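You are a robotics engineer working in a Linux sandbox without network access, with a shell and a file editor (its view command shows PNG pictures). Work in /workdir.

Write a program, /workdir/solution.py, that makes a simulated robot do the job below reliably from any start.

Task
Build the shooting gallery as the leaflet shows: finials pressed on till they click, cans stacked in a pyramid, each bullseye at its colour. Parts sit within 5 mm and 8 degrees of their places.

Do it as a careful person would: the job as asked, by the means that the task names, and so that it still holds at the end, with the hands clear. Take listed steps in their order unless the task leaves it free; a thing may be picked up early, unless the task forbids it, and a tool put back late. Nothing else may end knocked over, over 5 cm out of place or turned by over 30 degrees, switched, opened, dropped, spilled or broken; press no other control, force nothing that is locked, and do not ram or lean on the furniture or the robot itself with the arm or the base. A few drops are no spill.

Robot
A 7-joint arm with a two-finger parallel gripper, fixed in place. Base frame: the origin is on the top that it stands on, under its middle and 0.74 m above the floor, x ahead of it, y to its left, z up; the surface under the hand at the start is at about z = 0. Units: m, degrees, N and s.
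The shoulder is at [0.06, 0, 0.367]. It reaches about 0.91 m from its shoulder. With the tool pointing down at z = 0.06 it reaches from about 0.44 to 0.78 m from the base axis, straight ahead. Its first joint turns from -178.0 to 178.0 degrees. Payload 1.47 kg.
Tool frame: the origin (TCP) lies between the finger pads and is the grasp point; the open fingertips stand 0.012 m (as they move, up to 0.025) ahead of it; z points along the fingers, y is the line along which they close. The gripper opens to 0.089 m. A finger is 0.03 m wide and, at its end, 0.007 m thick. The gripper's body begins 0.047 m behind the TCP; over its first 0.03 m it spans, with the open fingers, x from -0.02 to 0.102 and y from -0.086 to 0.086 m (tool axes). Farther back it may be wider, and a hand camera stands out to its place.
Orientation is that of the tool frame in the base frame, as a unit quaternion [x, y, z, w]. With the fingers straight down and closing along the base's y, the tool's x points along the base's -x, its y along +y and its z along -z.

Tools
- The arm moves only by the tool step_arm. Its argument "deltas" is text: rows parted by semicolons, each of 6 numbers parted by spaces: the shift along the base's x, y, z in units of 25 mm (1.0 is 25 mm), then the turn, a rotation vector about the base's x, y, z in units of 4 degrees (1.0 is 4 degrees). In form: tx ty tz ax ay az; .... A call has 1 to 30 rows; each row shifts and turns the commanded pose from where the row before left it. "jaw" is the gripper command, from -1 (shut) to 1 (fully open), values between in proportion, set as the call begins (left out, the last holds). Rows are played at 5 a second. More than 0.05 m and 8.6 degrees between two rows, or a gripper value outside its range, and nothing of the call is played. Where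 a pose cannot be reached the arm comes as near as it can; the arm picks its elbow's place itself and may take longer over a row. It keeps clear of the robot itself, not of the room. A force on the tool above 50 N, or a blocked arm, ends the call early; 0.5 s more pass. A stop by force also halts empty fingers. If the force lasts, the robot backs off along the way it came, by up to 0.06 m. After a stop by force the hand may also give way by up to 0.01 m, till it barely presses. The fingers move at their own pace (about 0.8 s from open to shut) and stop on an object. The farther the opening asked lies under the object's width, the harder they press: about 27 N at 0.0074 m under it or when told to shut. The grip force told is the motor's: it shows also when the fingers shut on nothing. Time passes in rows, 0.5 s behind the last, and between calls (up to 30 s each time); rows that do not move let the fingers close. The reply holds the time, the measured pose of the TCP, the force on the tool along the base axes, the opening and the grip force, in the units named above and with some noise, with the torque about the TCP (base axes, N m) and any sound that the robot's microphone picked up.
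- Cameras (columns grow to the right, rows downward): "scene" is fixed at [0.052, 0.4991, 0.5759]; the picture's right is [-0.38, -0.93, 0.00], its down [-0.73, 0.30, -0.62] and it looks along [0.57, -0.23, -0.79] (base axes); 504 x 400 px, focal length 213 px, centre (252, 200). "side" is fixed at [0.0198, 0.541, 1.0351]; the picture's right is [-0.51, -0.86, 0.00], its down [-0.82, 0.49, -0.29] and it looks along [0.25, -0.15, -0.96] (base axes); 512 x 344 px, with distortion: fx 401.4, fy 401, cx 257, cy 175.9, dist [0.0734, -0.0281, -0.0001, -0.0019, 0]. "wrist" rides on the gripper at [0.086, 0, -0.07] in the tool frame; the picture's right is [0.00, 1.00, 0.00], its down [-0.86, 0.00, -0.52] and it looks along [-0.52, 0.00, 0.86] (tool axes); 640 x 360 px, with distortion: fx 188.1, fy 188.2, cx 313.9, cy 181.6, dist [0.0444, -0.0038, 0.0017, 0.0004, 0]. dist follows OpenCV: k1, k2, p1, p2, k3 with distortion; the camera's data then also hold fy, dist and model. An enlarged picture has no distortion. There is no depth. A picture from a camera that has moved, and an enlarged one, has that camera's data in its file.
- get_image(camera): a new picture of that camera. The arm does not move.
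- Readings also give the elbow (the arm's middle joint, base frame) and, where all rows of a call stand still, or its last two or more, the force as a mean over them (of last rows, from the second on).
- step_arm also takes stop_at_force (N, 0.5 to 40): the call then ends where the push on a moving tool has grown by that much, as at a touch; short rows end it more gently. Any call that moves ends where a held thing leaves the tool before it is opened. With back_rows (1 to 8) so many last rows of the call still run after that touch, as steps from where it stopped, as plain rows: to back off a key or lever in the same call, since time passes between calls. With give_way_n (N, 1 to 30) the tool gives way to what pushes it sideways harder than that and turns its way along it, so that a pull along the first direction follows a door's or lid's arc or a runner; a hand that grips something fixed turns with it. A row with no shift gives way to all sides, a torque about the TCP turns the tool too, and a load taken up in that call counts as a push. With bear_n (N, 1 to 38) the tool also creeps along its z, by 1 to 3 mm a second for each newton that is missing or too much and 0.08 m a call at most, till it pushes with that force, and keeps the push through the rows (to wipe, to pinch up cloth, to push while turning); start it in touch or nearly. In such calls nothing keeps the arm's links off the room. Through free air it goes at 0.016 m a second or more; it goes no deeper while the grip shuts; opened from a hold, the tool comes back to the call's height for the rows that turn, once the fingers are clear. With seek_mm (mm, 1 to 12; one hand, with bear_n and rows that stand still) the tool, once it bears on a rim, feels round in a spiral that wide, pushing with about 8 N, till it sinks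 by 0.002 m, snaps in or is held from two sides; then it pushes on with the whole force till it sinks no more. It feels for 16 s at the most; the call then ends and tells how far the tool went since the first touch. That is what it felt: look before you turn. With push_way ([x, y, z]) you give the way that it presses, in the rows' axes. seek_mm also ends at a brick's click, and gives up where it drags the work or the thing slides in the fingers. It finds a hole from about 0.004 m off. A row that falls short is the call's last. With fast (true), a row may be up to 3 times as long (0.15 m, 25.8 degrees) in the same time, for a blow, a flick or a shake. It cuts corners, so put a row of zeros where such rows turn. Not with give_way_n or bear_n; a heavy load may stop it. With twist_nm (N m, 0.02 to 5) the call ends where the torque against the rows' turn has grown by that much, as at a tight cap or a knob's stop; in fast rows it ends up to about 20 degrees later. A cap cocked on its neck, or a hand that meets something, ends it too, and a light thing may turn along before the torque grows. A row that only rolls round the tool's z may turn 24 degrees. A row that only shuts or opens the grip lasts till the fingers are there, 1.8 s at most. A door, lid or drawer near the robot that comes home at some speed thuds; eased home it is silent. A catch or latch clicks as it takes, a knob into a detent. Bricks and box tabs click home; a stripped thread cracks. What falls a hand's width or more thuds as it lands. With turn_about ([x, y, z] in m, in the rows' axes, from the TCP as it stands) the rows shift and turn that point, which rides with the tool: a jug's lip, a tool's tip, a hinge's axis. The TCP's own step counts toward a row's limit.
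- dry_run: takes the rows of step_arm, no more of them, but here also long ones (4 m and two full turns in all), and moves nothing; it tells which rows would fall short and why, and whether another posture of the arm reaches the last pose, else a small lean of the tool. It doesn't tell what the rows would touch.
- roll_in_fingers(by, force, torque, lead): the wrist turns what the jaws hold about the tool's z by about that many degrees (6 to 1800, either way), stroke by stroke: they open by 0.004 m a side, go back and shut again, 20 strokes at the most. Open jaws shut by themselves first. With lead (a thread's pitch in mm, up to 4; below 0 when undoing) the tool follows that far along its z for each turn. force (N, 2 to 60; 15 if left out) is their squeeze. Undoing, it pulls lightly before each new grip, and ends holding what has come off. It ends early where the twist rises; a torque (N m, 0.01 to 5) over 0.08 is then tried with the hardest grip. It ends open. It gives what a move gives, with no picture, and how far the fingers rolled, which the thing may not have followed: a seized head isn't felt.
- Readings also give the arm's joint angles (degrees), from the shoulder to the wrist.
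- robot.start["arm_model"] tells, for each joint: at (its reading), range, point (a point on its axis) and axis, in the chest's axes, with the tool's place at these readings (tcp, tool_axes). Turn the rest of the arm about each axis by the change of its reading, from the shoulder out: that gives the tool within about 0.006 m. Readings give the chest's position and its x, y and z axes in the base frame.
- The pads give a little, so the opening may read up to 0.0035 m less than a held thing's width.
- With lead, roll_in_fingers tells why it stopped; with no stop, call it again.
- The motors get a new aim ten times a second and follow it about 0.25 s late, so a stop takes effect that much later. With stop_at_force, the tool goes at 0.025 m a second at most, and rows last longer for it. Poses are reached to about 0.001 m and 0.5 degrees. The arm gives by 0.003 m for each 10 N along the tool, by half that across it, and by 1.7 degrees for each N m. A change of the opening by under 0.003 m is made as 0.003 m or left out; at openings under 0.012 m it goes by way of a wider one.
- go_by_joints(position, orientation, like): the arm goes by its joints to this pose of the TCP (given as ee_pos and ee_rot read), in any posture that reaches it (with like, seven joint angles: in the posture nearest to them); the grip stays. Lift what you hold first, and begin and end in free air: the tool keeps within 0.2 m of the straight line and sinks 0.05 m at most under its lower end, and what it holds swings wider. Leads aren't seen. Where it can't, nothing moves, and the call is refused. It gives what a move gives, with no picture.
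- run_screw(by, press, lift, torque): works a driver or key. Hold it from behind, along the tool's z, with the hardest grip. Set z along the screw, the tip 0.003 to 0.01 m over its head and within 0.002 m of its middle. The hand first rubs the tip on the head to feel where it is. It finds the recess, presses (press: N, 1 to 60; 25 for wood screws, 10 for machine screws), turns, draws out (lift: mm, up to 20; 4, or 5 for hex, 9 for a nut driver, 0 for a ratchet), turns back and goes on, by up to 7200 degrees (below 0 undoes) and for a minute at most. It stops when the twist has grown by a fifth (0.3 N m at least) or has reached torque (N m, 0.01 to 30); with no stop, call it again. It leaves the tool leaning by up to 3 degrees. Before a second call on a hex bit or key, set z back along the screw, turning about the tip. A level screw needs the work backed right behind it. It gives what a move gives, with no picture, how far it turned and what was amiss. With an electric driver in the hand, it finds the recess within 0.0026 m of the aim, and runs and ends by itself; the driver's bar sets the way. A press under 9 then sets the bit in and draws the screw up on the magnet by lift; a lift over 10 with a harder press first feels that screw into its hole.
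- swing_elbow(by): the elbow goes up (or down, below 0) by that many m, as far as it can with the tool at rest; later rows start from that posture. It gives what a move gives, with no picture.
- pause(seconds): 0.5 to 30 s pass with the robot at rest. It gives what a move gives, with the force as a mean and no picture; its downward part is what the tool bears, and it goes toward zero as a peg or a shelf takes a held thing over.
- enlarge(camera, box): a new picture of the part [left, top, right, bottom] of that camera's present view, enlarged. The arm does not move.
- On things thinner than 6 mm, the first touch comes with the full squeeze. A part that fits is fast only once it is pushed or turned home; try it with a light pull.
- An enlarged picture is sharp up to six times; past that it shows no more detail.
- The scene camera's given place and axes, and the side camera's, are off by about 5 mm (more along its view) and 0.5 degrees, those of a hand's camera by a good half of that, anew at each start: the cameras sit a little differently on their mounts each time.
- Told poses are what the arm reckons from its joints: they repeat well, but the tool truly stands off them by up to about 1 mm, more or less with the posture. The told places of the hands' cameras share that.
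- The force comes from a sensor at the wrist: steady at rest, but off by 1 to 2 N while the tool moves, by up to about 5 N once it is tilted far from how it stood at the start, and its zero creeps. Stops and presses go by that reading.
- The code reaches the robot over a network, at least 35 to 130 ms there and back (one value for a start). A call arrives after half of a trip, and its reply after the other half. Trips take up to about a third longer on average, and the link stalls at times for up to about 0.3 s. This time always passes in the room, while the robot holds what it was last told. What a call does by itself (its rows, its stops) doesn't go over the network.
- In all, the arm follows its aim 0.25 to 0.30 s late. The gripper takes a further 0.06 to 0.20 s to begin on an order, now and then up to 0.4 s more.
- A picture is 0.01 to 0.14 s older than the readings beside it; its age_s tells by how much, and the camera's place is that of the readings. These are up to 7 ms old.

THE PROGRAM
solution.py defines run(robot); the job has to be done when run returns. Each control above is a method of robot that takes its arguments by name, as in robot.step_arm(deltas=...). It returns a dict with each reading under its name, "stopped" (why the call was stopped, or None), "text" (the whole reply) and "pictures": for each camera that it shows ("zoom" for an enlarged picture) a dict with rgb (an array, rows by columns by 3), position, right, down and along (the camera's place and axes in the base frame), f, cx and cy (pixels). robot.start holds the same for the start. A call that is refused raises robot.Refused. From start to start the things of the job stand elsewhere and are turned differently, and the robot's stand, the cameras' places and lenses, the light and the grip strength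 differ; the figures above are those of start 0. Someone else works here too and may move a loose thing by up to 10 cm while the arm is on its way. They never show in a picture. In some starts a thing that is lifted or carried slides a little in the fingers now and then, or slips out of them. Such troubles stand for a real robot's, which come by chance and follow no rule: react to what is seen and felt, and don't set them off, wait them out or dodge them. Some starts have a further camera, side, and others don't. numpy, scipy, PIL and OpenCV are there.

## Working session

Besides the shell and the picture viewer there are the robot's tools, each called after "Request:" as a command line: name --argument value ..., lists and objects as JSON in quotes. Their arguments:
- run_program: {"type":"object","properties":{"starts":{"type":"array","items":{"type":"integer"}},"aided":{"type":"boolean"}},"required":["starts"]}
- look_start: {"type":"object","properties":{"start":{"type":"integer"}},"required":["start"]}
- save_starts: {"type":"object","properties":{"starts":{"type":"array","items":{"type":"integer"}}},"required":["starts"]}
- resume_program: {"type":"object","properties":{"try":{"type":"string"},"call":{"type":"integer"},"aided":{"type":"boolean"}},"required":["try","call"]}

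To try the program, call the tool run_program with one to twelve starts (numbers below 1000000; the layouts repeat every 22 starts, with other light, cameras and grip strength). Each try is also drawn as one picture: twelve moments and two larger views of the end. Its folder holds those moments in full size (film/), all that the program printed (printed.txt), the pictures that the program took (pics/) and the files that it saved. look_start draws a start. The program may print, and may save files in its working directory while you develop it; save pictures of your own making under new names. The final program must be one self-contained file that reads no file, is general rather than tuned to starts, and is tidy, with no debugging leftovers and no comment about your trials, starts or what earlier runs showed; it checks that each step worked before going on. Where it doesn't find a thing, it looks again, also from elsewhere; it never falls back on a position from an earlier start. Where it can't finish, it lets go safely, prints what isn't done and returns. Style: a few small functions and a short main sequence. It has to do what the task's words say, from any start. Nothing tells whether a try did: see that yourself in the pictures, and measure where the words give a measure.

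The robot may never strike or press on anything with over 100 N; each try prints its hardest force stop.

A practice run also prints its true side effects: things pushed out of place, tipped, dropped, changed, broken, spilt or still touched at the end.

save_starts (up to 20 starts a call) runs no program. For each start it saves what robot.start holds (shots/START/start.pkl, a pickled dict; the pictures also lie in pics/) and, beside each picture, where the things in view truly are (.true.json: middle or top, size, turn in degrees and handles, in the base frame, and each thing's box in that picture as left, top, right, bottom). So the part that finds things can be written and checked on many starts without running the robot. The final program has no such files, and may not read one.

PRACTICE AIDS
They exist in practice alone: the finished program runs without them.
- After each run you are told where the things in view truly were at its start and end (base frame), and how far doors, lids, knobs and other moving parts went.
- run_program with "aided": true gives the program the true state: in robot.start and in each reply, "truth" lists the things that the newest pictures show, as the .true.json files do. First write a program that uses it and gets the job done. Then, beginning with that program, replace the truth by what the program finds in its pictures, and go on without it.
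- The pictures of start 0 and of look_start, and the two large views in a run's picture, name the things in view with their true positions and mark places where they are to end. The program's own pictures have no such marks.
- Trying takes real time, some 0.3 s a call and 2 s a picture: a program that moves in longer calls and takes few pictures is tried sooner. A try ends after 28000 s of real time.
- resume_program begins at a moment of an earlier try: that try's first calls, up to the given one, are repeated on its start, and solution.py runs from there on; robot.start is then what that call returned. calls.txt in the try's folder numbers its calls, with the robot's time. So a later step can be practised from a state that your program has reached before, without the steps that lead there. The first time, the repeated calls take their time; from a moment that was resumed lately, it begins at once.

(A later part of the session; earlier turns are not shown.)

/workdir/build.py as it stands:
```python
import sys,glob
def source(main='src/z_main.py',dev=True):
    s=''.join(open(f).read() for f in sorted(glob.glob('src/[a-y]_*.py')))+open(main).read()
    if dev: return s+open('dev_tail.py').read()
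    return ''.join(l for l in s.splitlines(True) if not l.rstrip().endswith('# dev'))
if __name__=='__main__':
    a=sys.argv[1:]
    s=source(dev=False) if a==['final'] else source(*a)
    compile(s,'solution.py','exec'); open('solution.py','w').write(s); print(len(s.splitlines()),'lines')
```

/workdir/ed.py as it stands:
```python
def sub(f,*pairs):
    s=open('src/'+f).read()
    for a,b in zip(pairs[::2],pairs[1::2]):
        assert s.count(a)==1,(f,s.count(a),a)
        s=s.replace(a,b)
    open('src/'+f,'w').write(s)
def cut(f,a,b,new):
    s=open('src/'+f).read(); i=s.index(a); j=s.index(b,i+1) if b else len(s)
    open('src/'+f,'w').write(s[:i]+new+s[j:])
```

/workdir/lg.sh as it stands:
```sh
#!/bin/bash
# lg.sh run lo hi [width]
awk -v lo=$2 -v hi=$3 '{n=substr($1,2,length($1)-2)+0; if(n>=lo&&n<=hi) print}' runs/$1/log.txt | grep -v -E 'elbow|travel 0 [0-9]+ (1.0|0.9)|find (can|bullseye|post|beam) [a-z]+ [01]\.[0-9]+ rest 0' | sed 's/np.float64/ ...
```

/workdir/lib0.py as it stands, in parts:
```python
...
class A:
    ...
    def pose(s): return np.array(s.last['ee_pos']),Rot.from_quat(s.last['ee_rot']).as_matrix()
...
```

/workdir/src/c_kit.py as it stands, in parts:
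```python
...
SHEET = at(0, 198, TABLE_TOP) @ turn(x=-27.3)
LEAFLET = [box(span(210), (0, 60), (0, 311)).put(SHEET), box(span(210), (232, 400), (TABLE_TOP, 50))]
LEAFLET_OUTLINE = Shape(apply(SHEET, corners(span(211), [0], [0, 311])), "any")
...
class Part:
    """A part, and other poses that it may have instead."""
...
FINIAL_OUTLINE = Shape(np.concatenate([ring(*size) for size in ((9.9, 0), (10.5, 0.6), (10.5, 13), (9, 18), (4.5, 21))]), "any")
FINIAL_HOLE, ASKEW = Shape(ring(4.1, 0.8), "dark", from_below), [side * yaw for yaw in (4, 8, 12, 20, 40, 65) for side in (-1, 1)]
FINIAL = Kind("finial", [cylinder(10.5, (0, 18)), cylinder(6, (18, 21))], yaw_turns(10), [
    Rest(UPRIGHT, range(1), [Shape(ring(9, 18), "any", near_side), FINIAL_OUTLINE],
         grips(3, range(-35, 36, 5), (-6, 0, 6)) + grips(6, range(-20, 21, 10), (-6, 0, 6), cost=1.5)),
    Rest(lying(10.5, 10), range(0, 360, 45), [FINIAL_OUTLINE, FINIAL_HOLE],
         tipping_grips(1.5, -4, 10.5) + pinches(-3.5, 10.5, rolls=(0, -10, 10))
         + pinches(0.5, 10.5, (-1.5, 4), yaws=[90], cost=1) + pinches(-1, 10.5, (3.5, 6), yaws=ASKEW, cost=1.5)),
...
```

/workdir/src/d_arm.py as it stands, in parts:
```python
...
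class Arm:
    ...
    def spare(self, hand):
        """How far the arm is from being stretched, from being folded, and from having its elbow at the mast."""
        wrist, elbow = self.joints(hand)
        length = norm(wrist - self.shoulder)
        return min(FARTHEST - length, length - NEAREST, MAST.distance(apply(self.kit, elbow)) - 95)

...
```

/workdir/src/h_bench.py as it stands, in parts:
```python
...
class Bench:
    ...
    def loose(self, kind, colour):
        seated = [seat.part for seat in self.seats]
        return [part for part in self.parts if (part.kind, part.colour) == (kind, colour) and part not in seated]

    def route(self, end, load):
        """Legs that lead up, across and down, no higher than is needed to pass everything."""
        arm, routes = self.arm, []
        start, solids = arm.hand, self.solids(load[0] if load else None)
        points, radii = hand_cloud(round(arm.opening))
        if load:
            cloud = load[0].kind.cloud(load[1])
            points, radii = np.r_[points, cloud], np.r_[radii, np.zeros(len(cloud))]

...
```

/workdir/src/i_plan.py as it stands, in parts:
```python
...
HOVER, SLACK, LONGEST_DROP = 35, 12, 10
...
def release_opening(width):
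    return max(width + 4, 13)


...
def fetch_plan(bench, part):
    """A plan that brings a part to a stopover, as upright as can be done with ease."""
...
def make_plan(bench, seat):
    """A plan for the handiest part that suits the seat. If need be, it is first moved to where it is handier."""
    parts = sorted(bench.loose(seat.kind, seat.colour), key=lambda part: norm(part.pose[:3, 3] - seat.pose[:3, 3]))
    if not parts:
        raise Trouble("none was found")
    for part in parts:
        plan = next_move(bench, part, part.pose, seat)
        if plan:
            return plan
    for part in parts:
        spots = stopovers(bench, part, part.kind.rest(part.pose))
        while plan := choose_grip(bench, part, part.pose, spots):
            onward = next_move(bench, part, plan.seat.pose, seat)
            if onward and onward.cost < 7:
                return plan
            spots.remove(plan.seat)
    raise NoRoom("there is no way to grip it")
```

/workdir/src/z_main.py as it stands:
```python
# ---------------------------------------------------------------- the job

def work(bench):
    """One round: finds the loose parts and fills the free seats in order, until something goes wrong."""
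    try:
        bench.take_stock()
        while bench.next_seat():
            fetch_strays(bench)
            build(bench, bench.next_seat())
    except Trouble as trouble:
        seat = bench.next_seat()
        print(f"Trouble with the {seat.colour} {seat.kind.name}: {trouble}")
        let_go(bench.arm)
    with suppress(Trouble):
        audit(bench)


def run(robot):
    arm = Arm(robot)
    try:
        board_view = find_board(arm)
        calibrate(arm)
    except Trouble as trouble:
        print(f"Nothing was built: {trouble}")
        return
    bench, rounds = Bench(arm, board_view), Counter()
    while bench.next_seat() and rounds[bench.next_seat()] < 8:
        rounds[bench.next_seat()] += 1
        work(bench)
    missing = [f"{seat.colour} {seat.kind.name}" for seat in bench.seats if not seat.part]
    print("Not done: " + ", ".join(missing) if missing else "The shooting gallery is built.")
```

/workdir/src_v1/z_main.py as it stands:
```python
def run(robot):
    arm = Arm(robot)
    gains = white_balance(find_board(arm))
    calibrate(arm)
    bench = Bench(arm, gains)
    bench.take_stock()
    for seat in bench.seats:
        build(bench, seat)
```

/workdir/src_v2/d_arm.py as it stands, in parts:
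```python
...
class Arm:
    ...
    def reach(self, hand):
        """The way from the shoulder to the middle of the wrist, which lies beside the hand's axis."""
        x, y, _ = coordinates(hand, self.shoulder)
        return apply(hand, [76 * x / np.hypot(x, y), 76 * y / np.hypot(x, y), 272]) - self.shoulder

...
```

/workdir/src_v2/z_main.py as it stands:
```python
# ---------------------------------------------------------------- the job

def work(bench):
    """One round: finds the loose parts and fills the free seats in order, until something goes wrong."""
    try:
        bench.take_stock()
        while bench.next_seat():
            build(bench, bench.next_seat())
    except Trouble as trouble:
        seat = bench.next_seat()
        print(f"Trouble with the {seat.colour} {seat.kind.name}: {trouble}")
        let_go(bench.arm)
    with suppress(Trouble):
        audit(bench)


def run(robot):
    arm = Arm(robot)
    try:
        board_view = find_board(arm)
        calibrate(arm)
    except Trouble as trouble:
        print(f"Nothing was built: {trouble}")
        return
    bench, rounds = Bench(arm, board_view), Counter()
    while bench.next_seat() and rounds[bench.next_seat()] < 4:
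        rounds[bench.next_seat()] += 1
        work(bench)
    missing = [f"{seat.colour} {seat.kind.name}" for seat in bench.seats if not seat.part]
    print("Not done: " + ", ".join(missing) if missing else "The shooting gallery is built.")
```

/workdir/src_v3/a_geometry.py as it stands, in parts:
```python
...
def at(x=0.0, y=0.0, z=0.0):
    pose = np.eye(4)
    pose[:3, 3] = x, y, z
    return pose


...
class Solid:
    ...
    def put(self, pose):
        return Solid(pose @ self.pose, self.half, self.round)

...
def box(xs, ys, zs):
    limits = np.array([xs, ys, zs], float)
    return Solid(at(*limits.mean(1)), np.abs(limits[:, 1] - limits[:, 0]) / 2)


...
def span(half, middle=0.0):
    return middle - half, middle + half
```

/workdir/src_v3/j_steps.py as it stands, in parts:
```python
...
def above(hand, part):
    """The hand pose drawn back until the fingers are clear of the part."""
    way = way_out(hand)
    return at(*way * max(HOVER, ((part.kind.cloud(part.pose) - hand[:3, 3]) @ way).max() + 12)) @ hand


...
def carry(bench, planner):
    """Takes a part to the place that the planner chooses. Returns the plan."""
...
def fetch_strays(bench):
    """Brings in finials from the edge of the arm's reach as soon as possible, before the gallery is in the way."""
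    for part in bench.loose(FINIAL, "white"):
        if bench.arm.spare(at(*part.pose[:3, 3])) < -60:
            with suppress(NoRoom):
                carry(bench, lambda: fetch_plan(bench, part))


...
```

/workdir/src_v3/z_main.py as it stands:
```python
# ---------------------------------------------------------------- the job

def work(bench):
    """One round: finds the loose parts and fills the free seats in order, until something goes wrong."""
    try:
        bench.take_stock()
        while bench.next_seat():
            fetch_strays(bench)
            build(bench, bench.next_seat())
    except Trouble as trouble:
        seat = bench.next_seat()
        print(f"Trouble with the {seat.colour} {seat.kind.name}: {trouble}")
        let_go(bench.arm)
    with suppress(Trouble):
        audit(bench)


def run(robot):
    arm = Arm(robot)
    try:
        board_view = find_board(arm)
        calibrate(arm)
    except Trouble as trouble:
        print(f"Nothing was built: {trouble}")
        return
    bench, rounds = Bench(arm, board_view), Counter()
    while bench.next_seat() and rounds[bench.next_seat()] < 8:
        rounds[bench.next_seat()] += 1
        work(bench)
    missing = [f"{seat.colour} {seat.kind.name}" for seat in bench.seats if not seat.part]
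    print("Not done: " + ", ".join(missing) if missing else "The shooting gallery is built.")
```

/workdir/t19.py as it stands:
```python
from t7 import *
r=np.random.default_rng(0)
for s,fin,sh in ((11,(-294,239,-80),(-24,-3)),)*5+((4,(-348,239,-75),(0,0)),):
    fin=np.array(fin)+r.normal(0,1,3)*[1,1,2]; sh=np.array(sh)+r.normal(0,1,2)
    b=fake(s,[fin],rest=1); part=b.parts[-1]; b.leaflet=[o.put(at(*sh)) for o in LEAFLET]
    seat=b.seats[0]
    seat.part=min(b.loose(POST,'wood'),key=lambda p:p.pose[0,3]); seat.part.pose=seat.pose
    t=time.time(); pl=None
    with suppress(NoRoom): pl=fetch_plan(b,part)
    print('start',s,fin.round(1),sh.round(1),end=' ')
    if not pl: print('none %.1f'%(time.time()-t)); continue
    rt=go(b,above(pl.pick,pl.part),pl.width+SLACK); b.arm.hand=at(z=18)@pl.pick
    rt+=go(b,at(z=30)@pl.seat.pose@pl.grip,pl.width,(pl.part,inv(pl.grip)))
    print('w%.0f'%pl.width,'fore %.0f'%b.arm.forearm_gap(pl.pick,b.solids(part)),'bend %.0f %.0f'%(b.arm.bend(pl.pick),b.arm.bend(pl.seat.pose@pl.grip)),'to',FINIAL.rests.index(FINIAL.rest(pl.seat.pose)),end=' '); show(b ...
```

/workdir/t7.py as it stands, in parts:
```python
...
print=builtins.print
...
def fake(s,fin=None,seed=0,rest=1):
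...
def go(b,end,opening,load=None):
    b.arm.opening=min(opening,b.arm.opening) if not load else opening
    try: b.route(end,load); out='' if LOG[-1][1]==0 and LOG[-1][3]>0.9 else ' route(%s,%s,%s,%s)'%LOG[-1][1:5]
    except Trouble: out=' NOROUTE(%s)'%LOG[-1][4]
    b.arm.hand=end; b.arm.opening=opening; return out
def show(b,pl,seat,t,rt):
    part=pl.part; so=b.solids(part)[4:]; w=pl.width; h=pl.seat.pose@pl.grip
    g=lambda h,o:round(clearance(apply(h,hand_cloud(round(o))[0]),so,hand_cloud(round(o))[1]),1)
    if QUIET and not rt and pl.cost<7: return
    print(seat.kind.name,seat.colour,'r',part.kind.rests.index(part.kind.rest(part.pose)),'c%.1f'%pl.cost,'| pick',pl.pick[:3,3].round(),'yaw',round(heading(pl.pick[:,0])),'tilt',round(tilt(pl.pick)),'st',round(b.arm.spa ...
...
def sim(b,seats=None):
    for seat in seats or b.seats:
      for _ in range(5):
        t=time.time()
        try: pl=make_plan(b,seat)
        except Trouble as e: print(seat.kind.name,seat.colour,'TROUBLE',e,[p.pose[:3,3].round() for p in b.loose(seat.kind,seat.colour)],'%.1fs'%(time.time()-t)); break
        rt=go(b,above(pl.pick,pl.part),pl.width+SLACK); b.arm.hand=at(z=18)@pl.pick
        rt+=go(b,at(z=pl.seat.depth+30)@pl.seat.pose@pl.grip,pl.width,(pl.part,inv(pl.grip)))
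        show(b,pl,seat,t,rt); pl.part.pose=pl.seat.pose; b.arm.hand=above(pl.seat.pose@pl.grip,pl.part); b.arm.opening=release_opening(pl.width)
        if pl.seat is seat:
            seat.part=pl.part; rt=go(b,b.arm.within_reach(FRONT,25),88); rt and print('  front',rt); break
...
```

```bash
cd /workdir; python3 - <<'E'
from ed import *
sub('c_kit.py','box(span(210), (0, 60), (0, 311))','box(span(210), (3, 60), (0, 311))')
sub('h_bench.py','''    def route(self''','''    def strays(self):
        """The finials that have rolled to the edge of the arm's reach."""
        return [part for part in self.loose(FINIAL, "white") if self.arm.spare(at(*part.pose[:3, 3])) < -60]

    def route(self''')
sub('i_plan.py','''    """A plan for the handiest part that suits the seat. If need be, it is first moved to where it is handier."""
    parts = sorted(bench.loose(seat.kind, seat.colour), key=lambda part: norm(part.pose[:3, 3] - seat.pose[:3, 3]))
''','''    """A plan for the nearest part that suits the seat, or for the one that bars the way to a stray finial.

    If need be, the part is first moved to where it is handier.
    """
    near = [*bench.strays(), seat][0].pose[:3, 3]
    parts = sorted(bench.loose(seat.kind, seat.colour), key=lambda part: norm(part.pose[:3, 3] - near))
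''')
sub('j_steps.py','''    """Brings in finials from the edge of the arm's reach as soon as possible, before the gallery is in the way."""
    for part in bench.loose(FINIAL, "white"):
        if bench.arm.spare(at(*part.pose[:3, 3])) < -60:
            with suppress(NoRoom):
                carry(bench, lambda: fetch_plan(bench, part))
''','''    """Brings stray finials in as soon as possible, before the gallery is in the way."""
    for part in bench.strays():
        with suppress(NoRoom):
            carry(bench, lambda: fetch_plan(bench, part))
''')
E
cat >> t19.py <<'E'
for s,fin,sh in ((11,(-294,239,-80),(-24,-3)),(4,(-348,239,-75),(0,0))):
    b=fake(s,[fin,(255,169,0)],rest=1); b.leaflet=[o.put(at(*sh)) for o in LEAFLET]; sim(b,b.seats[:2])
E
sed -i 's/(-24,-3)),)\*5/(-24,-3)),)*9/' t19.py; python3 t19.py
```

```text
start 11 [-293.9  238.9  -78.7] [-23.9  -3.5] w23 fore 30 bend 12 -4 to 1 finial white r 1 c10.8 | pick [-297.  248.    7.] yaw 109 tilt 60 st 2 gap 5.8 | place [-290.  130.   10.] yaw -172 tilt 60 gap 17.6 1.3s 
start 11 [-293.6  240.3  -78.1] [-24.7  -4.3] w23 fore 30 bend 11 -4 to 1 finial white r 1 c11.7 | pick [-297.  249.    7.] yaw 110 tilt 60 st 2 gap 3.1 | place [-290.  130.   10.] yaw -172 tilt 60 gap 17.6 1.3s 
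start 11 [-294.6  239.   -84.7] [-24.2  -4.2] none 1.1
start 11 [-294.7  238.5  -80.6] [-23.6  -2. ] w24 fore 30 bend 10 0 to 1 finial white r 1 c10.9 | pick [-299.  249.    6.] yaw 111 tilt 60 st 3 gap 3.2 | place [-290.  130.   10.] yaw -168 tilt 60 gap 14.3 1.3s 
start 11 [-294.1  240.4  -81.3] [-23.6  -2.1] w24 fore 30 bend 10 0 to 1 finial white r 1 c11.1 | pick [-297.  249.    7.] yaw 111 tilt 60 st 3 gap 3.6 | place [-290.  130.   10.] yaw -168 tilt 60 gap 16.8 1.2s 
start 11 [-293.9  238.3  -81.8] [-24.5  -2.8] w24 fore 30 bend 11 0 to 1 finial white r 1 c10.7 | pick [-298.  249.    6.] yaw 110 tilt 60 st 2 gap 3.7 | place [-290.  130.   10.] yaw -168 tilt 60 gap 14.3 1.3s 
start 11 [-295.   238.8  -80.3] [-23.5  -2.8] w24 fore 30 bend 9 0 to 1 finial white r 1 c11.5 | pick [-298.  248.    7.] yaw 112 tilt 60 st 5 gap 2.8 | place [-290.  130.   10.] yaw -168 tilt 60 gap 16.8 1.3s 
start 11 [-293.6  238.3  -80.3] [-23.2  -1.5] w24 fore 30 bend 22 13 to 1 finial white r 1 c8.8 | pick [-296.  245.    2.] yaw 112 tilt 50 st 1 gap 3.6 | place [-167. -182.   -0.] yaw -123 tilt 50 gap 10.9 1.3s 
start 11 [-295.3  240.5  -77.3] [-23.2  -2.7] w23 fore 30 bend 11 -4 to 1 finial white r 1 c11.3 | pick [-299.  249.    7.] yaw 111 tilt 60 st 2 gap 3.8 | place [-290.  130.   10.] yaw -172 tilt 60 gap 17.6 1.3s 
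start 4 [-348.3  240.5  -71.1] [1.8 1.3] w28 fore 30 bend 23 40 to 1 finial white r 1 c5.9 | pick [-355.  245.    1.] yaw 149 tilt 40 st 8 gap 25.0 | place [-213. -168.   -0.] yaw 85 tilt 40 gap 30 1.4s 
post wood r 0 c1.0 | pick [-210.  136.   93.] yaw -90 tilt 10 st 40 gap 30 | place seat yaw 90 tilt 10 gap 30 0.1s 
post wood r 0 c0.6 | pick [210. 136.  90.] yaw 0 tilt 0 st 153 gap 30 | place seat yaw 180 tilt 0 gap 30 0.1s 
post wood r 0 c0.8 | pick [-210.  136.   90.] yaw -90 tilt 0 st 63 gap 30 | place seat yaw 90 tilt 0 gap 30 0.1s 
post wood r 0 c0.4 | pick [210. 136.  90.] yaw 0 tilt 0 st 162 gap 30 | place seat yaw 180 tilt 0 gap 30 0.1s 
```

```bash
cd /workdir; python3 - <<'E'
from ed import *
sub('c_kit.py','(4, 8, 12, 20, 40, 65)','(4, 8, 12, 16, 20, 40, 65)')
s=open('t7.py').read()
s=s.replace('''    for seat in seats or b.seats:
''','''    for seat in seats or b.seats:
      for part in b.strays():
        with suppress(NoRoom):
            t=time.time(); pl=fetch_plan(b,part); rt=go(b,above(pl.pick,pl.part),pl.width+SLACK); b.arm.hand=at(z=18)@pl.pick
            rt+=go(b,at(z=30)@pl.seat.pose@pl.grip,pl.width,(pl.part,inv(pl.grip))); print('FETCH',end=' '); show(b,pl,b.seats[6],t,rt+' ')
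            pl.part.pose=pl.seat.pose; b.arm.hand=above(pl.seat.pose@pl.grip,pl.part); b.arm.opening=release_opening(pl.width)
''')
open('t7.py','w').write(s)
E
grep -h "find finial" runs/021_start33/log.txt | head -2
cat > t19.py <<'E'
from t7 import *
for s,fin,other,sh in ((11,(-294,239,-80),(258,99),(-24,-3)),(4,(-348,239,-75),(255,169),(0,0))):
    b=fake(s,[fin],rest=1); b.parts.append(Part(FINIAL,'white',at(*other))); b.leaflet=[o.put(at(*sh)) for o in LEAFLET]; sim(b,b.seats[:8])
E
python3 t19.py
```

```text
[50] find finial white 1.00 rest 1 [-294.  239.  -11.    0.   -0.  -80.] 1:1.00 1:0.70 1:0.66 rivals 2
[50] find finial white 0.94 rest 0 [258.  99.   1.  -0.   0.  -0.] 1:0.65 1:0.63 1:0.62 rivals 3
post wood r 0 c1.0 | pick [-210.  136.   93.] yaw -90 tilt 10 st 40 gap 30 | place seat yaw 90 tilt 10 gap 30 0.1s 
FETCH finial white r 1 c10.6 | pick [-297.  246.    2.] yaw 112 tilt 50 st 1 gap 1.5 | place [-167. -182.   -0.] yaw -123 tilt 50 gap 10.9 1.4s  
post wood r 0 c0.6 | pick [210. 136.  90.] yaw 0 tilt 0 st 153 gap 30 | place seat yaw 180 tilt 0 gap 30 0.1s 
slat green r 0 c0.8 | pick [-20. 123.   8.] yaw 180 tilt 10 st 185 gap 8.9 | place seat yaw 180 tilt 10 gap 9.2 0.2s 
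slat teal r 0 c6.8 | pick [-335.   -9.   10.] yaw 88 tilt 13 st 5 gap 18.5 | place seat yaw 180 tilt 10 gap 6.6 0.8s 
slat blue r 0 c0.6 | pick [-20. 163.   5.] yaw 180 tilt 0 st 147 gap 14.7 | place seat yaw 180 tilt 0 gap 6.6 0.2s 
beam red r 0 c4.6 | pick [335.  61.   4.] yaw 90 tilt 6 st 84 gap 2.8 | place seat yaw 180 tilt 0 gap 13.8 0.4s 
finial white r 1 c4.4 | pick [-164. -179.    1.] yaw -135 tilt 45 st 123 gap 20.7 | place [   0. -175.  -11.] yaw 170 tilt 45 gap 21.2 2.9s 
finial white r 0 c0.9 | pick [  -6. -174.   -4.] yaw 170 tilt 15 st 62 gap 30 | place seat yaw 130 tilt 15 gap 5.8 1.1s 
finial white r 0 c0.9 | pick [260.  93.   7.] yaw 110 tilt 15 st 75 gap 14.8 | place seat yaw 130 tilt 15 gap 5.8 1.2s 
post wood r 0 c0.8 | pick [-210.  136.   90.] yaw -90 tilt 0 st 63 gap 30 | place seat yaw 90 tilt 0 gap 30 0.1s 
FETCH finial white r 1 c5.8 | pick [-354.  244.    1.] yaw 145 tilt 40 st 9 gap 24.4 | place [-213. -168.   -0.] yaw 85 tilt 40 gap 30 1.6s  
post wood r 0 c0.4 | pick [210. 136.  90.] yaw 0 tilt 0 st 162 gap 30 | place seat yaw 180 tilt 0 gap 30 0.1s 
slat green r 0 c0.8 | pick [-20. 123.   8.] yaw 180 tilt 10 st 239 gap 8.9 | place seat yaw 180 tilt 10 gap 9.2 0.2s 
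slat teal r 0 c1.8 | pick [-335.   46.    9.] yaw 90 tilt 15 st 13 gap 9.5 | place seat yaw 180 tilt 15 gap 6.6 0.4s 
slat blue r 0 c0.7 | pick [-20. 163.   5.] yaw 180 tilt 0 st 182 gap 17.4 | place seat yaw 180 tilt 0 gap 6.6 0.2s 
beam red r 0 c4.6 | pick [335.  61.   4.] yaw 90 tilt 6 st 82 gap 2.8 | place seat yaw 180 tilt 0 gap 13.8 0.8s  route(0/55,0,0.99,18.3)
finial white r 1 c3.8 | pick [-216. -171.    0.] yaw -135 tilt 40 st 25 gap 30 | place [-300. -175.  -11.] yaw 110 tilt 50 gap 30 3.0s 
finial white r 0 c0.9 | pick [-302. -181.   -4.] yaw -110 tilt 15 st 55 gap 30 | place seat yaw 150 tilt 15 gap 5.7 1.3s 
finial white r 0 c0.9 | pick [258. 174.   7.] yaw 60 tilt 15 st 241 gap 13.2 | place seat yaw 50 tilt 15 gap 5.8 1.8s 
```

```bash
cd /workdir; python3 build.py
```

```text
1712 lines
```

Request:
run_program --starts '[33,55,36,48,20,21,39,40]'

```text
start 33: the program ran to its end; ended at 1410 s after 726 calls; force stops 0; side effects: none; picture: runs/022_start33/film.png
truly, at the start (base frame, m): grooved post middle [0.423, 0.605, 0.086], turned -90.0 degrees; grooved post middle [0.423, 0.185, 0.086], turned 90.0 degrees; green back slat middle [0.41, 0.395, 0.029], turned -90.0 degrees; teal back slat middle [0.313, 0.73, 0.029], turned 0.0 degrees; blue back slat middle [0.45, 0.395, 0.029], turned -90.0 degrees; red roof beam middle [0.313, 0.06, 0.017], turned 0.0 degrees; yellow bullseye middle [0.223, 0.67, 0.043], turned -90.0 degrees; red bullseye middle [0.323, 0.598, 0.043], turned -90.0 degrees; blue bullseye middle [0.323, 0.67, 0.043], turned -90.0 degrees; green bullseye middle [0.223, 0.598, 0.043], turned -90.0 degrees; orange toy can middle [0.368, 0.199, 0.025], turned -94.0 degrees; orange toy can middle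 [0.32, 0.165, 0.025], turned 46.0 degrees; orange toy can middle [0.275, 0.213, 0.025], turned -141.0 degrees; orange toy can middle [0.293, 0.104, 0.025], turned 72.0 degrees; orange toy can middle [0.208, 0.192, 0.025], turned -90.0 degrees; orange toy can middle [0.208, 0.126, 0.025], turned -90.0 degrees
truly, at the end (base frame, m): grooved post middle [0.342, 0.275, 0.089], turned 90.0 degrees; grooved post middle [0.342, 0.515, 0.089], turned -90.0 degrees; green back slat middle [0.342, 0.395, 0.047], turned -90.0 degrees; teal back slat middle [0.342, 0.395, 0.083], turned 90.0 degrees; blue back slat middle [0.343, 0.395, 0.119], turned -90.0 degrees; red roof beam middle [0.342, 0.395, 0.145], turned 90.0 degrees; yellow bullseye middle [0.236, 0.485, 0.046], turned -90.0 degrees; red bullseye middle [0.236, 0.425, 0.046], turned -90.0 degrees; blue bullseye middle [0.236, 0.365, 0.046], turned -90.0 degrees; green bullseye middle [0.237, 0.305, 0.046], turned -90.0 degrees; orange toy can middle [0.287, 0.396, 0.061], turned 37.0 degrees; orange toy can middle [0.286, 0.38, 0.089], turned 66.0 degrees; orange toy can middle [0.286, 0.366, 0.061], turned 149.0 degrees; orange toy can middle [0.286, 0.395, 0.117], turned 52.0 degrees; orange toy can middle [0.286, 0.424, 0.061], turned -111.0 degrees; orange toy can middle [0.287, 0.41, 0.089], turned 0.0 degrees
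[442] Trouble with the orange can: it is not where it should be
[726] The shooting gallery is built.
calls 726 pictures 122 real s 889

start 55: the program ran to its end; ended at 1300 s after 669 calls; force stops 0; side effects: none; picture: runs/022_start55/film.png
truly, at the start (base frame, m): grooved post middle [0.423, 0.605, 0.086], turned -90.0 degrees; grooved post middle [0.423, 0.185, 0.086], turned 90.0 degrees; green back slat middle [0.41, 0.395, 0.029], turned -90.0 degrees; teal back slat middle [0.313, 0.73, 0.029], turned 0.0 degrees; blue back slat middle [0.45, 0.395, 0.029], turned -90.0 degrees; red roof beam middle [0.313, 0.06, 0.017], turned 0.0 degrees; yellow bullseye middle [0.223, 0.67, 0.043], turned -90.0 degrees; red bullseye middle [0.323, 0.598, 0.043], turned -90.0 degrees; blue bullseye middle [0.323, 0.67, 0.043], turned -90.0 degrees; green bullseye middle [0.223, 0.598, 0.043], turned -90.0 degrees; orange toy can middle [0.368, 0.199, 0.025], turned -94.0 degrees; orange toy can middle [0.32, 0.165, 0.025], turned 46.0 degrees; orange toy can middle [0.275, 0.213, 0.025], turned -141.0 degrees; orange toy can middle [0.293, 0.104, 0.025], turned 72.0 degrees; orange toy can middle [0.208, 0.192, 0.025], turned -90.0 degrees; orange toy can middle [0.208, 0.126, 0.025], turned -90.0 degrees
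truly, at the end (base frame, m): grooved post middle [0.342, 0.275, 0.089], turned 90.0 degrees; grooved post middle [0.342, 0.515, 0.089], turned -90.0 degrees; green back slat middle [0.342, 0.396, 0.047], turned -90.0 degrees; teal back slat middle [0.342, 0.395, 0.083], turned 90.0 degrees; blue back slat middle [0.343, 0.396, 0.119], turned -90.0 degrees; red roof beam middle [0.342, 0.395, 0.145], turned 90.0 degrees; yellow bullseye middle [0.237, 0.485, 0.046], turned -90.0 degrees; red bullseye middle [0.236, 0.425, 0.046], turned -91.0 degrees; blue bullseye middle [0.236, 0.365, 0.046], turned -90.0 degrees; green bullseye middle [0.236, 0.305, 0.046], turned -90.0 degrees; orange toy can middle [0.287, 0.396, 0.061], turned 36.0 degrees; orange toy can middle [0.286, 0.381, 0.089], turned 66.0 degrees; orange toy can middle [0.286, 0.366, 0.061], turned 149.0 degrees; orange toy can middle [0.284, 0.395, 0.117], turned 53.0 degrees; orange toy can middle [0.287, 0.424, 0.061], turned 61.0 degrees; orange toy can middle [0.288, 0.409, 0.089], turned -1.0 degrees
[669] The shooting gallery is built.
calls 669 pictures 103 real s 852

start 36: the program ran to its end; ended at 1198 s after 641 calls; force stops 0; side effects: none; picture: runs/022_start36/film.png
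truly, at the start (base frame, m): grooved post middle [0.555, -0.423, 0.086], turned -180.0 degrees; grooved post middle [0.135, -0.423, 0.086], turned 0.0 degrees; green back slat middle [0.345, -0.41, 0.029], turned 180.0 degrees; teal back slat middle [0.68, -0.313, 0.029], turned -90.0 degrees; blue back slat middle [0.345, -0.45, 0.029], turned 180.0 degrees; red roof beam middle [0.01, -0.313, 0.017], turned -90.0 degrees; yellow bullseye middle [0.62, -0.223, 0.043], turned 180.0 degrees; red bullseye middle [0.548, -0.323, 0.043], turned 180.0 degrees; blue bullseye middle [0.62, -0.323, 0.043], turned 180.0 degrees; green bullseye middle [0.548, -0.223, 0.043], turned 180.0 degrees; orange toy can middle [0.142, -0.348, 0.025], turned 180.0 degrees; orange toy can middle [0.088, -0.378, 0.025], turned 170.0 degrees; orange toy can middle [0.142, -0.278, 0.025], turned 180.0 degrees; orange toy can middle [0.053, -0.289, 0.025], turned 99.0 degrees; orange toy can middle [0.142, -0.208, 0.025], turned 180.0 degrees; orange toy can middle [0.076, -0.208, 0.025], turned 180.0 degrees
truly, at the end (base frame, m): grooved post middle [0.465, -0.342, 0.089], turned -180.0 degrees; grooved post middle [0.225, -0.342, 0.089], turned 0.0 degrees; green back slat middle [0.344, -0.342, 0.047], turned 180.0 degrees; teal back slat middle [0.344, -0.342, 0.083], turned 0.0 degrees; blue back slat middle [0.344, -0.342, 0.119], turned 180.0 degrees; red roof beam middle [0.345, -0.343, 0.145], turned 0.0 degrees; yellow bullseye middle [0.435, -0.235, 0.046], turned 180.0 degrees; red bullseye middle [0.375, -0.236, 0.046], turned -180.0 degrees; blue bullseye middle [0.315, -0.236, 0.046], turned 0.0 degrees; green bullseye middle [0.255, -0.235, 0.046], turned 180.0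 degrees; orange toy can middle [0.344, -0.286, 0.061], turned -1.0 degrees; orange toy can middle [0.33, -0.286, 0.089], turned 160.0 degrees; orange toy can middle [0.315, -0.286, 0.061], turned 109.0 degrees; orange toy can middle [0.345, -0.285, 0.117], turned 99.0 degrees; orange toy can middle [0.375, -0.286, 0.061], turned -29.0 degrees; orange toy can middle [0.36, -0.286, 0.089], turned -60.0 degrees
[276] Trouble with the white finial: it is not where it should be
[641] The shooting gallery is built.
calls 641 pictures 115 real s 807

start 48: the program ran to its end; ended at 1215 s after 636 calls; force stops 0; side effects: none; picture: runs/022_start48/film.png
truly, at the start (base frame, m): grooved post middle [0.605, -0.373, 0.086], turned -180.0 degrees; grooved post middle [0.185, -0.373, 0.086], turned 0.0 degrees; green back slat middle [0.395, -0.36, 0.029], turned 180.0 degrees; teal back slat middle [0.73, -0.263, 0.029], turned -90.0 degrees; blue back slat middle [0.395, -0.4, 0.029], turned 180.0 degrees; red roof beam middle [0.06, -0.263, 0.017], turned -90.0 degrees; yellow bullseye middle [0.67, -0.173, 0.043], turned 180.0 degrees; red bullseye middle [0.598, -0.273, 0.043], turned 180.0 degrees; blue bullseye middle [0.67, -0.273, 0.043], turned 180.0 degrees; green bullseye middle [0.598, -0.173, 0.043], turned 180.0 degrees; orange toy can middle [0.18, -0.318, 0.025], turned 58.0 degrees; orange toy can middle [0.121, -0.348, 0.025], turned -93.0 degrees; orange toy can middle [0.192, -0.228, 0.025], turned 180.0 degrees; orange toy can middle [0.126, -0.228, 0.025], turned 180.0 degrees; orange toy can middle [0.192, -0.158, 0.025], turned 180.0 degrees; orange toy can middle [0.126, -0.158, 0.025], turned 180.0 degrees
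truly, at the end (base frame, m): grooved post middle [0.275, -0.292, 0.089], turned 0.0 degrees; grooved post middle [0.515, -0.292, 0.089], turned -180.0 degrees; green back slat middle [0.395, -0.292, 0.047], turned 180.0 degrees; teal back slat middle [0.395, -0.292, 0.083], turned 0.0 degrees; blue back slat middle [0.395, -0.292, 0.119], turned -180.0 degrees; red roof beam middle [0.396, -0.293, 0.145], turned 0.0 degrees; yellow bullseye middle [0.485, -0.186, 0.046], turned 180.0 degrees; red bullseye middle [0.425, -0.186, 0.046], turned 180.0 degrees; blue bullseye middle [0.365, -0.186, 0.046], turned 180.0 degrees; green bullseye middle [0.305, -0.186, 0.046], turned -180.0 degrees; orange toy can middle [0.424, -0.236, 0.061], turned -172.0 degrees; orange toy can middle [0.396, -0.236, 0.117], turned -104.0 degrees; orange toy can middle [0.366, -0.236, 0.061], turned -20.0 degrees; orange toy can middle [0.38, -0.237, 0.089], turned -50.0 degrees; orange toy can middle [0.395, -0.236, 0.061], turned -40.0 degrees; orange toy can middle [0.41, -0.236, 0.089], turned -60.0 degrees
[636] The shooting gallery is built.
calls 636 pictures 102 real s 794

start 20: the program ran to its end; ended at 1068 s after 583 calls; force stops 0; side effects: none; picture: runs/022_start20/film.png
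truly, at the start (base frame, m): grooved post middle [0.605, -0.373, 0.086], turned -180.0 degrees; grooved post middle [0.185, -0.373, 0.086], turned 0.0 degrees; green back slat middle [0.395, -0.36, 0.029], turned 180.0 degrees; teal back slat middle [0.73, -0.263, 0.029], turned -90.0 degrees; blue back slat middle [0.395, -0.4, 0.029], turned 180.0 degrees; red roof beam middle [0.057, -0.381, 0.017], turned 94.0 degrees; yellow bullseye middle [0.67, -0.173, 0.043], turned 180.0 degrees; red bullseye middle [0.598, -0.273, 0.043], turned 180.0 degrees; blue bullseye middle [0.67, -0.273, 0.043], turned 180.0 degrees; green bullseye middle [0.598, -0.173, 0.043], turned 180.0 degrees; orange toy can middle [0.192, -0.298, 0.025], turned 180.0 degrees; orange toy can middle [0.126, -0.298, 0.025], turned 180.0 degrees; orange toy can middle [0.192, -0.228, 0.025], turned 180.0 degrees; orange toy can middle [0.126, -0.228, 0.025], turned 180.0 degrees; orange toy can middle [0.192, -0.158, 0.025], turned 180.0 degrees; orange toy can middle [0.126, -0.158, 0.025], turned 180.0 degrees
truly, at the end (base frame, m): grooved post middle [0.515, -0.292, 0.089], turned -180.0 degrees; grooved post middle [0.275, -0.292, 0.089], turned 0.0 degrees; green back slat middle [0.395, -0.292, 0.047], turned 180.0 degrees; teal back slat middle [0.395, -0.292, 0.083], turned 0.0 degrees; blue back slat middle [0.396, -0.292, 0.119], turned -180.0 degrees; red roof beam middle [0.396, -0.293, 0.145], turned 180.0 degrees; yellow bullseye middle [0.486, -0.186, 0.046], turned -180.0 degrees; red bullseye middle [0.425, -0.186, 0.046], turned 180.0 degrees; blue bullseye middle [0.366, -0.186, 0.046], turned 179.0 degrees; green bullseye middle [0.305, -0.186, 0.046], turned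 180.0 degrees; orange toy can middle [0.396, -0.237, 0.061], turned -40.0 degrees; orange toy can middle [0.41, -0.237, 0.089], turned -60.0 degrees; orange toy can middle [0.366, -0.237, 0.061], turned -19.0 degrees; orange toy can middle [0.381, -0.237, 0.089], turned -40.0 degrees; orange toy can middle [0.425, -0.237, 0.061], turned -50.0 degrees; orange toy can middle [0.396, -0.235, 0.117], turned 170.0 degrees
[583] The shooting gallery is built.
calls 583 pictures 98 real s 736

start 21: the program ran to its end; ended at 1077 s after 575 calls; force stops 0; side effects: none; picture: runs/022_start21/film.png
truly, at the start (base frame, m): grooved post middle [0.655, -0.373, 0.086], turned -180.0 degrees; grooved post middle [0.235, -0.373, 0.086], turned 0.0 degrees; green back slat middle [0.445, -0.36, 0.029], turned 180.0 degrees; teal back slat middle [0.78, -0.263, 0.029], turned -90.0 degrees; blue back slat middle [0.445, -0.4, 0.029], turned 180.0 degrees; red roof beam middle [0.11, -0.263, 0.017], turned -90.0 degrees; yellow bullseye middle [0.72, -0.173, 0.043], turned 180.0 degrees; red bullseye middle [0.648, -0.273, 0.043], turned 180.0 degrees; blue bullseye middle [0.72, -0.273, 0.043], turned 180.0 degrees; green bullseye middle [0.648, -0.173, 0.043], turned 180.0 degrees; orange toy can middle [0.255, -0.308, 0.025], turned 68.0 degrees; orange toy can middle [0.176, -0.298, 0.025], turned 180.0 degrees; orange toy can middle [0.242, -0.228, 0.025], turned 180.0 degrees; orange toy can middle [0.189, -0.226, 0.025], turned -84.0 degrees; orange toy can middle [0.242, -0.158, 0.025], turned 180.0 degrees; orange toy can middle [0.176, -0.158, 0.025], turned 180.0 degrees
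truly, at the end (base frame, m): grooved post middle [0.565, -0.293, 0.089], turned -180.0 degrees; grooved post middle [0.325, -0.292, 0.089], turned 0.0 degrees; green back slat middle [0.445, -0.292, 0.047], turned -180.0 degrees; teal back slat middle [0.444, -0.292, 0.083], turned 0.0 degrees; blue back slat middle [0.445, -0.292, 0.119], turned -180.0 degrees; red roof beam middle [0.446, -0.293, 0.145], turned 0.0 degrees; yellow bullseye middle [0.535, -0.187, 0.046], turned -180.0 degrees; red bullseye middle [0.475, -0.186, 0.046], turned 180.0 degrees; blue bullseye middle [0.415, -0.186, 0.046], turned 180.0 degrees; green bullseye middle [0.355, -0.186, 0.046], turned -180.0 degrees; orange toy can middle [0.445, -0.237, 0.061], turned -142.0 degrees; orange toy can middle [0.46, -0.236, 0.089], turned -91.0 degrees; orange toy can middle [0.416, -0.237, 0.061], turned -141.0 degrees; orange toy can middle [0.431, -0.237, 0.089], turned 36.0 degrees; orange toy can middle [0.474, -0.236, 0.061], turned -50.0 degrees; orange toy can middle [0.445, -0.235, 0.117], turned 140.0 degrees
[575] The shooting gallery is built.
calls 575 pictures 97 real s 755

start 39: the program ran to its end; ended at 1094 s after 590 calls; force stops 0; side effects: none; picture: runs/022_start39/film.png
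truly, at the start (base frame, m): grooved post middle [0.605, -0.373, 0.086], turned -180.0 degrees; grooved post middle [0.185, -0.373, 0.086], turned 0.0 degrees; green back slat middle [0.395, -0.36, 0.029], turned 180.0 degrees; teal back slat middle [0.73, -0.263, 0.029], turned -90.0 degrees; blue back slat middle [0.395, -0.4, 0.029], turned 180.0 degrees; red roof beam middle [0.06, -0.263, 0.017], turned -90.0 degrees; yellow bullseye middle [0.67, -0.173, 0.043], turned 180.0 degrees; red bullseye middle [0.598, -0.273, 0.043], turned 180.0 degrees; blue bullseye middle [0.67, -0.273, 0.043], turned 180.0 degrees; green bullseye middle [0.598, -0.173, 0.043], turned 180.0 degrees; orange toy can middle [0.233, -0.359, 0.025], turned -170.0 degrees; orange toy can middle [0.13, -0.311, 0.025], turned 109.0 degrees; orange toy can middle [0.215, -0.202, 0.025], turned -19.0 degrees; orange toy can middle [0.124, -0.25, 0.025], turned 76.0 degrees; orange toy can middle [0.192, -0.158, 0.025], turned 180.0 degrees; orange toy can middle [0.126, -0.158, 0.025], turned 180.0 degrees
truly, at the end (base frame, m): grooved post middle [0.515, -0.292, 0.089], turned -180.0 degrees; grooved post middle [0.275, -0.292, 0.089], turned 0.0 degrees; green back slat middle [0.395, -0.292, 0.047], turned 180.0 degrees; teal back slat middle [0.396, -0.292, 0.083], turned 0.0 degrees; blue back slat middle [0.396, -0.292, 0.119], turned 180.0 degrees; red roof beam middle [0.395, -0.292, 0.145], turned 0.0 degrees; yellow bullseye middle [0.486, -0.186, 0.046], turned 180.0 degrees; red bullseye middle [0.425, -0.185, 0.046], turned 180.0 degrees; blue bullseye middle [0.366, -0.186, 0.046], turned -179.0 degrees; green bullseye middle [0.305, -0.185, 0.046], turned 180.0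 degrees; orange toy can middle [0.396, -0.237, 0.061], turned -111.0 degrees; orange toy can middle [0.41, -0.237, 0.089], turned -130.0 degrees; orange toy can middle [0.366, -0.237, 0.061], turned 51.0 degrees; orange toy can middle [0.381, -0.237, 0.089], turned -135.0 degrees; orange toy can middle [0.425, -0.237, 0.061], turned -170.0 degrees; orange toy can middle [0.395, -0.235, 0.117], turned 170.0 degrees
[590] The shooting gallery is built.
calls 590 pictures 98 real s 747

start 40: the program ran to its end; ended at 1134 s after 590 calls; force stops 0; side effects: none; picture: runs/022_start40/film.png
truly, at the start (base frame, m): grooved post middle [0.505, -0.423, 0.086], turned -180.0 degrees; grooved post middle [0.085, -0.423, 0.086], turned 0.0 degrees; green back slat middle [0.295, -0.41, 0.029], turned 180.0 degrees; teal back slat middle [0.63, -0.313, 0.029], turned -90.0 degrees; blue back slat middle [0.295, -0.45, 0.029], turned 180.0 degrees; red roof beam middle [-0.04, -0.313, 0.017], turned -90.0 degrees; yellow bullseye middle [0.57, -0.223, 0.043], turned 180.0 degrees; red bullseye middle [0.498, -0.323, 0.043], turned 180.0 degrees; blue bullseye middle [0.57, -0.323, 0.043], turned 180.0 degrees; green bullseye middle [0.498, -0.223, 0.043], turned 180.0 degrees; orange toy can middle [0.105, -0.327, 0.025], turned -123.0 degrees; orange toy can middle [0.051, -0.334, 0.025], turned 70.0 degrees; orange toy can middle [0.078, -0.282, 0.025], turned 94.0 degrees; orange toy can middle [0.008, -0.278, 0.025], turned -111.0 degrees; orange toy can middle [0.092, -0.208, 0.025], turned 180.0 degrees; orange toy can middle [0.026, -0.208, 0.025], turned 180.0 degrees
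truly, at the end (base frame, m): grooved post middle [0.415, -0.342, 0.089], turned -180.0 degrees; grooved post middle [0.175, -0.342, 0.089], turned 0.0 degrees; green back slat middle [0.296, -0.342, 0.047], turned -180.0 degrees; teal back slat middle [0.296, -0.342, 0.083], turned 0.0 degrees; blue back slat middle [0.295, -0.342, 0.119], turned -180.0 degrees; red roof beam middle [0.295, -0.342, 0.145], turned 0.0 degrees; yellow bullseye middle [0.385, -0.236, 0.046], turned -180.0 degrees; red bullseye middle [0.325, -0.236, 0.046], turned 180.0 degrees; blue bullseye middle [0.265, -0.236, 0.046], turned 0.0 degrees; green bullseye middle [0.205, -0.235, 0.046], turned -180.0 degrees; orange toy can middle [0.266, -0.287, 0.061], turned 76.0 degrees; orange toy can middle [0.28, -0.286, 0.089], turned 70.0 degrees; orange toy can middle [0.295, -0.287, 0.061], turned -116.0 degrees; orange toy can middle [0.295, -0.285, 0.117], turned -100.0 degrees; orange toy can middle [0.323, -0.286, 0.061], turned -60.0 degrees; orange toy can middle [0.309, -0.286, 0.089], turned -40.0 degrees
[590] The shooting gallery is built.
calls 590 pictures 100 real s 755
```

```bash
cd /workdir; grep -h -E "untwisted|leaflet" runs/022_*/log.txt | awk '!(/leaflet/ && n++>7)' | cut -c1-110; ./lg.sh 022_start33 75 135; echo; ./lg.sh 022_start55 70 135
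```

```text
[2] untwisted [-63.  -4.  -4. 116.  -0.  69.   0.] 3.9
[54] leaflet [15.76 -0.26  0.    0.   -0.    0.98] 0.6328502415458938
[2] untwisted [-41.  -6.  -6. 117.  -1.  69.   0.] 4.8
[53] leaflet [ 9.98 -0.66  0.   -0.   -0.   -0.58] 0.8968253968253969
[2] untwisted [ 96.  -6.   5. 118.   1.  69.  -1.] 3.4
[54] leaflet [-23.47  -4.76   0.    -0.    -0.     0.3 ] 0.7362637362637363
[355] untwisted [ 56. -19.   4. 129.   1.  70.  -1.] 681.7
[390] untwisted [ 56. -19.   4. 130.   1.  69.  -1.] 751.0
[489] leaflet [-24.15  -4.23   0.    -0.     0.    -0.06] 0.6687116564417178
[2] untwisted [ -2. -15.   1. 126.   0.  69.  -0.] 4.8
[58] leaflet [-1.55  0.14  0.   -0.    0.   -0.  ] 0.7032967032967034
[318] leaflet [-1.49  0.28  0.   -0.   -0.   -0.02] 0.65
[2] untwisted [ -5. -14.  -0. 125.  -0.  69.   0.] 5.5
[54] leaflet [ 1.04  0.69  0.   -0.    0.   -0.06] 0.9150326797385621
[2] untwisted [-76.   2.  -4. 108.   0.  70.   0.] 4.3
[57] leaflet [15.55 -4.8  -0.   -0.    0.    0.03] 0.7724137931034483
[2] untwisted [  0. -11.   0. 122.   0.  69.  -0.] 5.8
[2] untwisted [ 84.   9.   3. 100.  -0.  71.   0.] 3.7
[76] in hand [-0.43 -0.11 0.07 -0.03 0.28 -0.02] [0.79, 0.77, 0.81]
[76] site [ 0.06 -0.41 0.01] 0.78
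[80] lined up [-0.02 -0.51 0.06 -0.13 0.19 0.28]
[81] lowered [-0.3 0.72 0.35 -0.01 -0.16 0.2 ] [-0.3, 0.0, 1.0] [0.04, -0.03, 0.0] 24.0 True
[90] sight post [ 0.13 0.21 -0.31 -0.66 0.34 0.51] 0.8 [] 0
[90] RESULT post wood [ 0.18 -0.2 -0.3 -0.66 0.34 0.51]
[90] plan finial white rest 1 cost 11.6 grip [ -7.8 -1.2 0.5 45.9 -12. -171.5] pick [-297. 249. 7.] yaw 109 tilt 60 roll 0 1 [-290. 130. 10.5]
[100] sight finial [-0.05 0.39 0.25 -0. -0. 0.08] 1.0 [0.43] 1
[106] closed 20.8 [-0.24 -0.05 -0.21] [-0.7, 1.5, 0.6] [-0.15, 0.05, -0.21] 28.4
[107] lifted 20.8 [-0.8, 1.6, 0.6] [-0.16, 0.04, -0.23]
[113] in hand [-2.39 -0.21 -1.55 1. -6.86 0.75] [0.25, 0.56, 0.66]
[117] lined up [-0.09 -1.01 0.57 -0.2 0.11 0.08]
[118] ! step_arm {'stopped': 'stopped in row 8: the arm was blocked (forearm on something outside); ', 'the forearm leant on something, up to 55 N': '', 'hardest press of
[118] lowered [-0.47 10.23 5.19 0.78 0.01 -0.37] [-0.3, -0.3, 0.6] [-0.08, -0.02, -0.06] 20.4 True
[119] ! step_arm {'the forearm leant on something, up to 16 N': '', 'hardest press of base, trunk or arm so far': '53 N', 'stops so far': '1'}
[120] ! step_arm {'hardest press of base, trunk or arm so far': '53 N', 'stops so far': '1'}
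[120] plan post wood rest 0 cost 0.6 grip [ 0. 0. 89.8 0. 0. 180. ] pick [210. 135. 90.] yaw 0 tilt 0 roll 0 153 seat
[121] ! step_arm {'hardest press of base, trunk or arm so far': '53 N', 'stops so far': '1'}
[122] ! go_by_joints {'hardest press of base, trunk or arm so far': '53 N', 'stops so far': '1'}
[123] ! step_arm {'hardest press of base, trunk or arm so far': '53 N', 'stops so far': '1'}
[124] ! step_arm {'hardest press of base, trunk or arm so far': '53 N', 'stops so far': '1'}
[125] ! go_by_joints {'hardest press of base, trunk or arm so far': '53 N', 'stops so far': '1'}
[126] ! step_arm {'hardest press of base, trunk or arm so far': '53 N', 'stops so far': '1'}
[127] ! step_arm {'hardest press of base, trunk or arm so far': '53 N', 'stops so far': '1'}
[128] sight post [ 0.02 -0.72 0.02 -0. 0. 0.19] 0.9 [0.74] 0
[130] ! step_arm {'hardest press of base, trunk or arm so far': '53 N', 'stops so far': '1'}
[131] ! step_arm {'hardest press of base, trunk or arm so far': '53 N', 'stops so far': '1'}
[132] ! step_arm {'hardest press of base, trunk or arm so far': '53 N', 'stops so far': '1'}
[133] ! step_arm {'hardest press of base, trunk or arm so far': '53 N', 'stops so far': '1'}
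[133] closed 28.1 [0.01 0.07 0.32] [-0.1, -0.1, 0.3] [-0.01, -0.01, 0.01] 27.7
[134] ! step_arm {'hardest press of base, trunk or arm so far': '53 N', 'stops so far': '1'}
[134] lifted 28.1 [-0.2, 0.0, -0.4] [-0.02, -0.03, 0.01]
[135] ! step_arm {'hardest press of base, trunk or arm so far': '53 N', 'stops so far': '1'}

[71] in hand [-0.06 -0.49 -0.17 -0.17 0.01 0.09] [0.84, 0.86, 0.85]
[71] site [ 0.13 0.15 -0.01] 0.71
[75] lined up [ 0.14 0.73 -0.09 0.07 -0.33 0.04]
[76] lowered [-0.27 -0.5 -0.18 -0.04 0.02 0.13] [0.4, -0.1, 1.0] [-0.03, 0.02, 0.0] 24.2 True
[85] sight post [ 0.41 -0.01 -0.22 0.39 -0.05 0.43] 0.8 [] 0
[85] RESULT post wood [ 0.55 0.14 -0.23 0.39 -0.05 0.43]
[85] plan finial white rest 1 cost 11.7 grip [ -7.8 -1.2 0.5 45.9 -12. -171.5] pick [-297. 249. 7.] yaw 109 tilt 60 roll 0 1 [-290. 130. 10.5]
[95] sight finial [ 0.51 -0.08 0.2 -0. -0. 0.05] 1.0 [] 1
[100] closed 20.3 [ 0.01 -0.43 0.03] [-0.1, -0.1, 0.0] [0.05, 0.04, -0.07] 27.8
[101] lifted 20.3 [-0.4, 0.3, -0.2] [0.03, -0.01, -0.14]
[107] in hand [-2.18 0.03 -2.95 1.24 -6.36 1.13] [0.46, 0.64, 0.75]
[108] ! step_arm {'the forearm leant on something, up to 8 N': ''}
[111] lined up [ 0.75 -0.76 0.37 0.18 -0.31 0.09]
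[112] ! step_arm {'the forearm leant on something, up to 20 N': ''}
[112] lowered [-0.8 3.22 -2.11 -0.09 0.14 0.15] [0.1, 0.2, 1.1] [0.03, 0.02, -0.05] 19.9 True
[114] plan post wood rest 0 cost 0.6 grip [ 0. 0. 89.8 0. 0. 180. ] pick [210. 135. 90.] yaw 0 tilt 0 roll 0 153 seat
[123] sight post [ 0.1 -0.29 0.15 0. 0. 0.15] 0.91 [0.77] 0
[130] closed 28.1 [0.61 0.19 0.04] [0.1, 0.1, 0.3] [-0.01, 0.03, -0.01] 27.6
[131] lifted 28.1 [0.6, 0.1, 0.1] [0.0, 0.09, -0.01]
```

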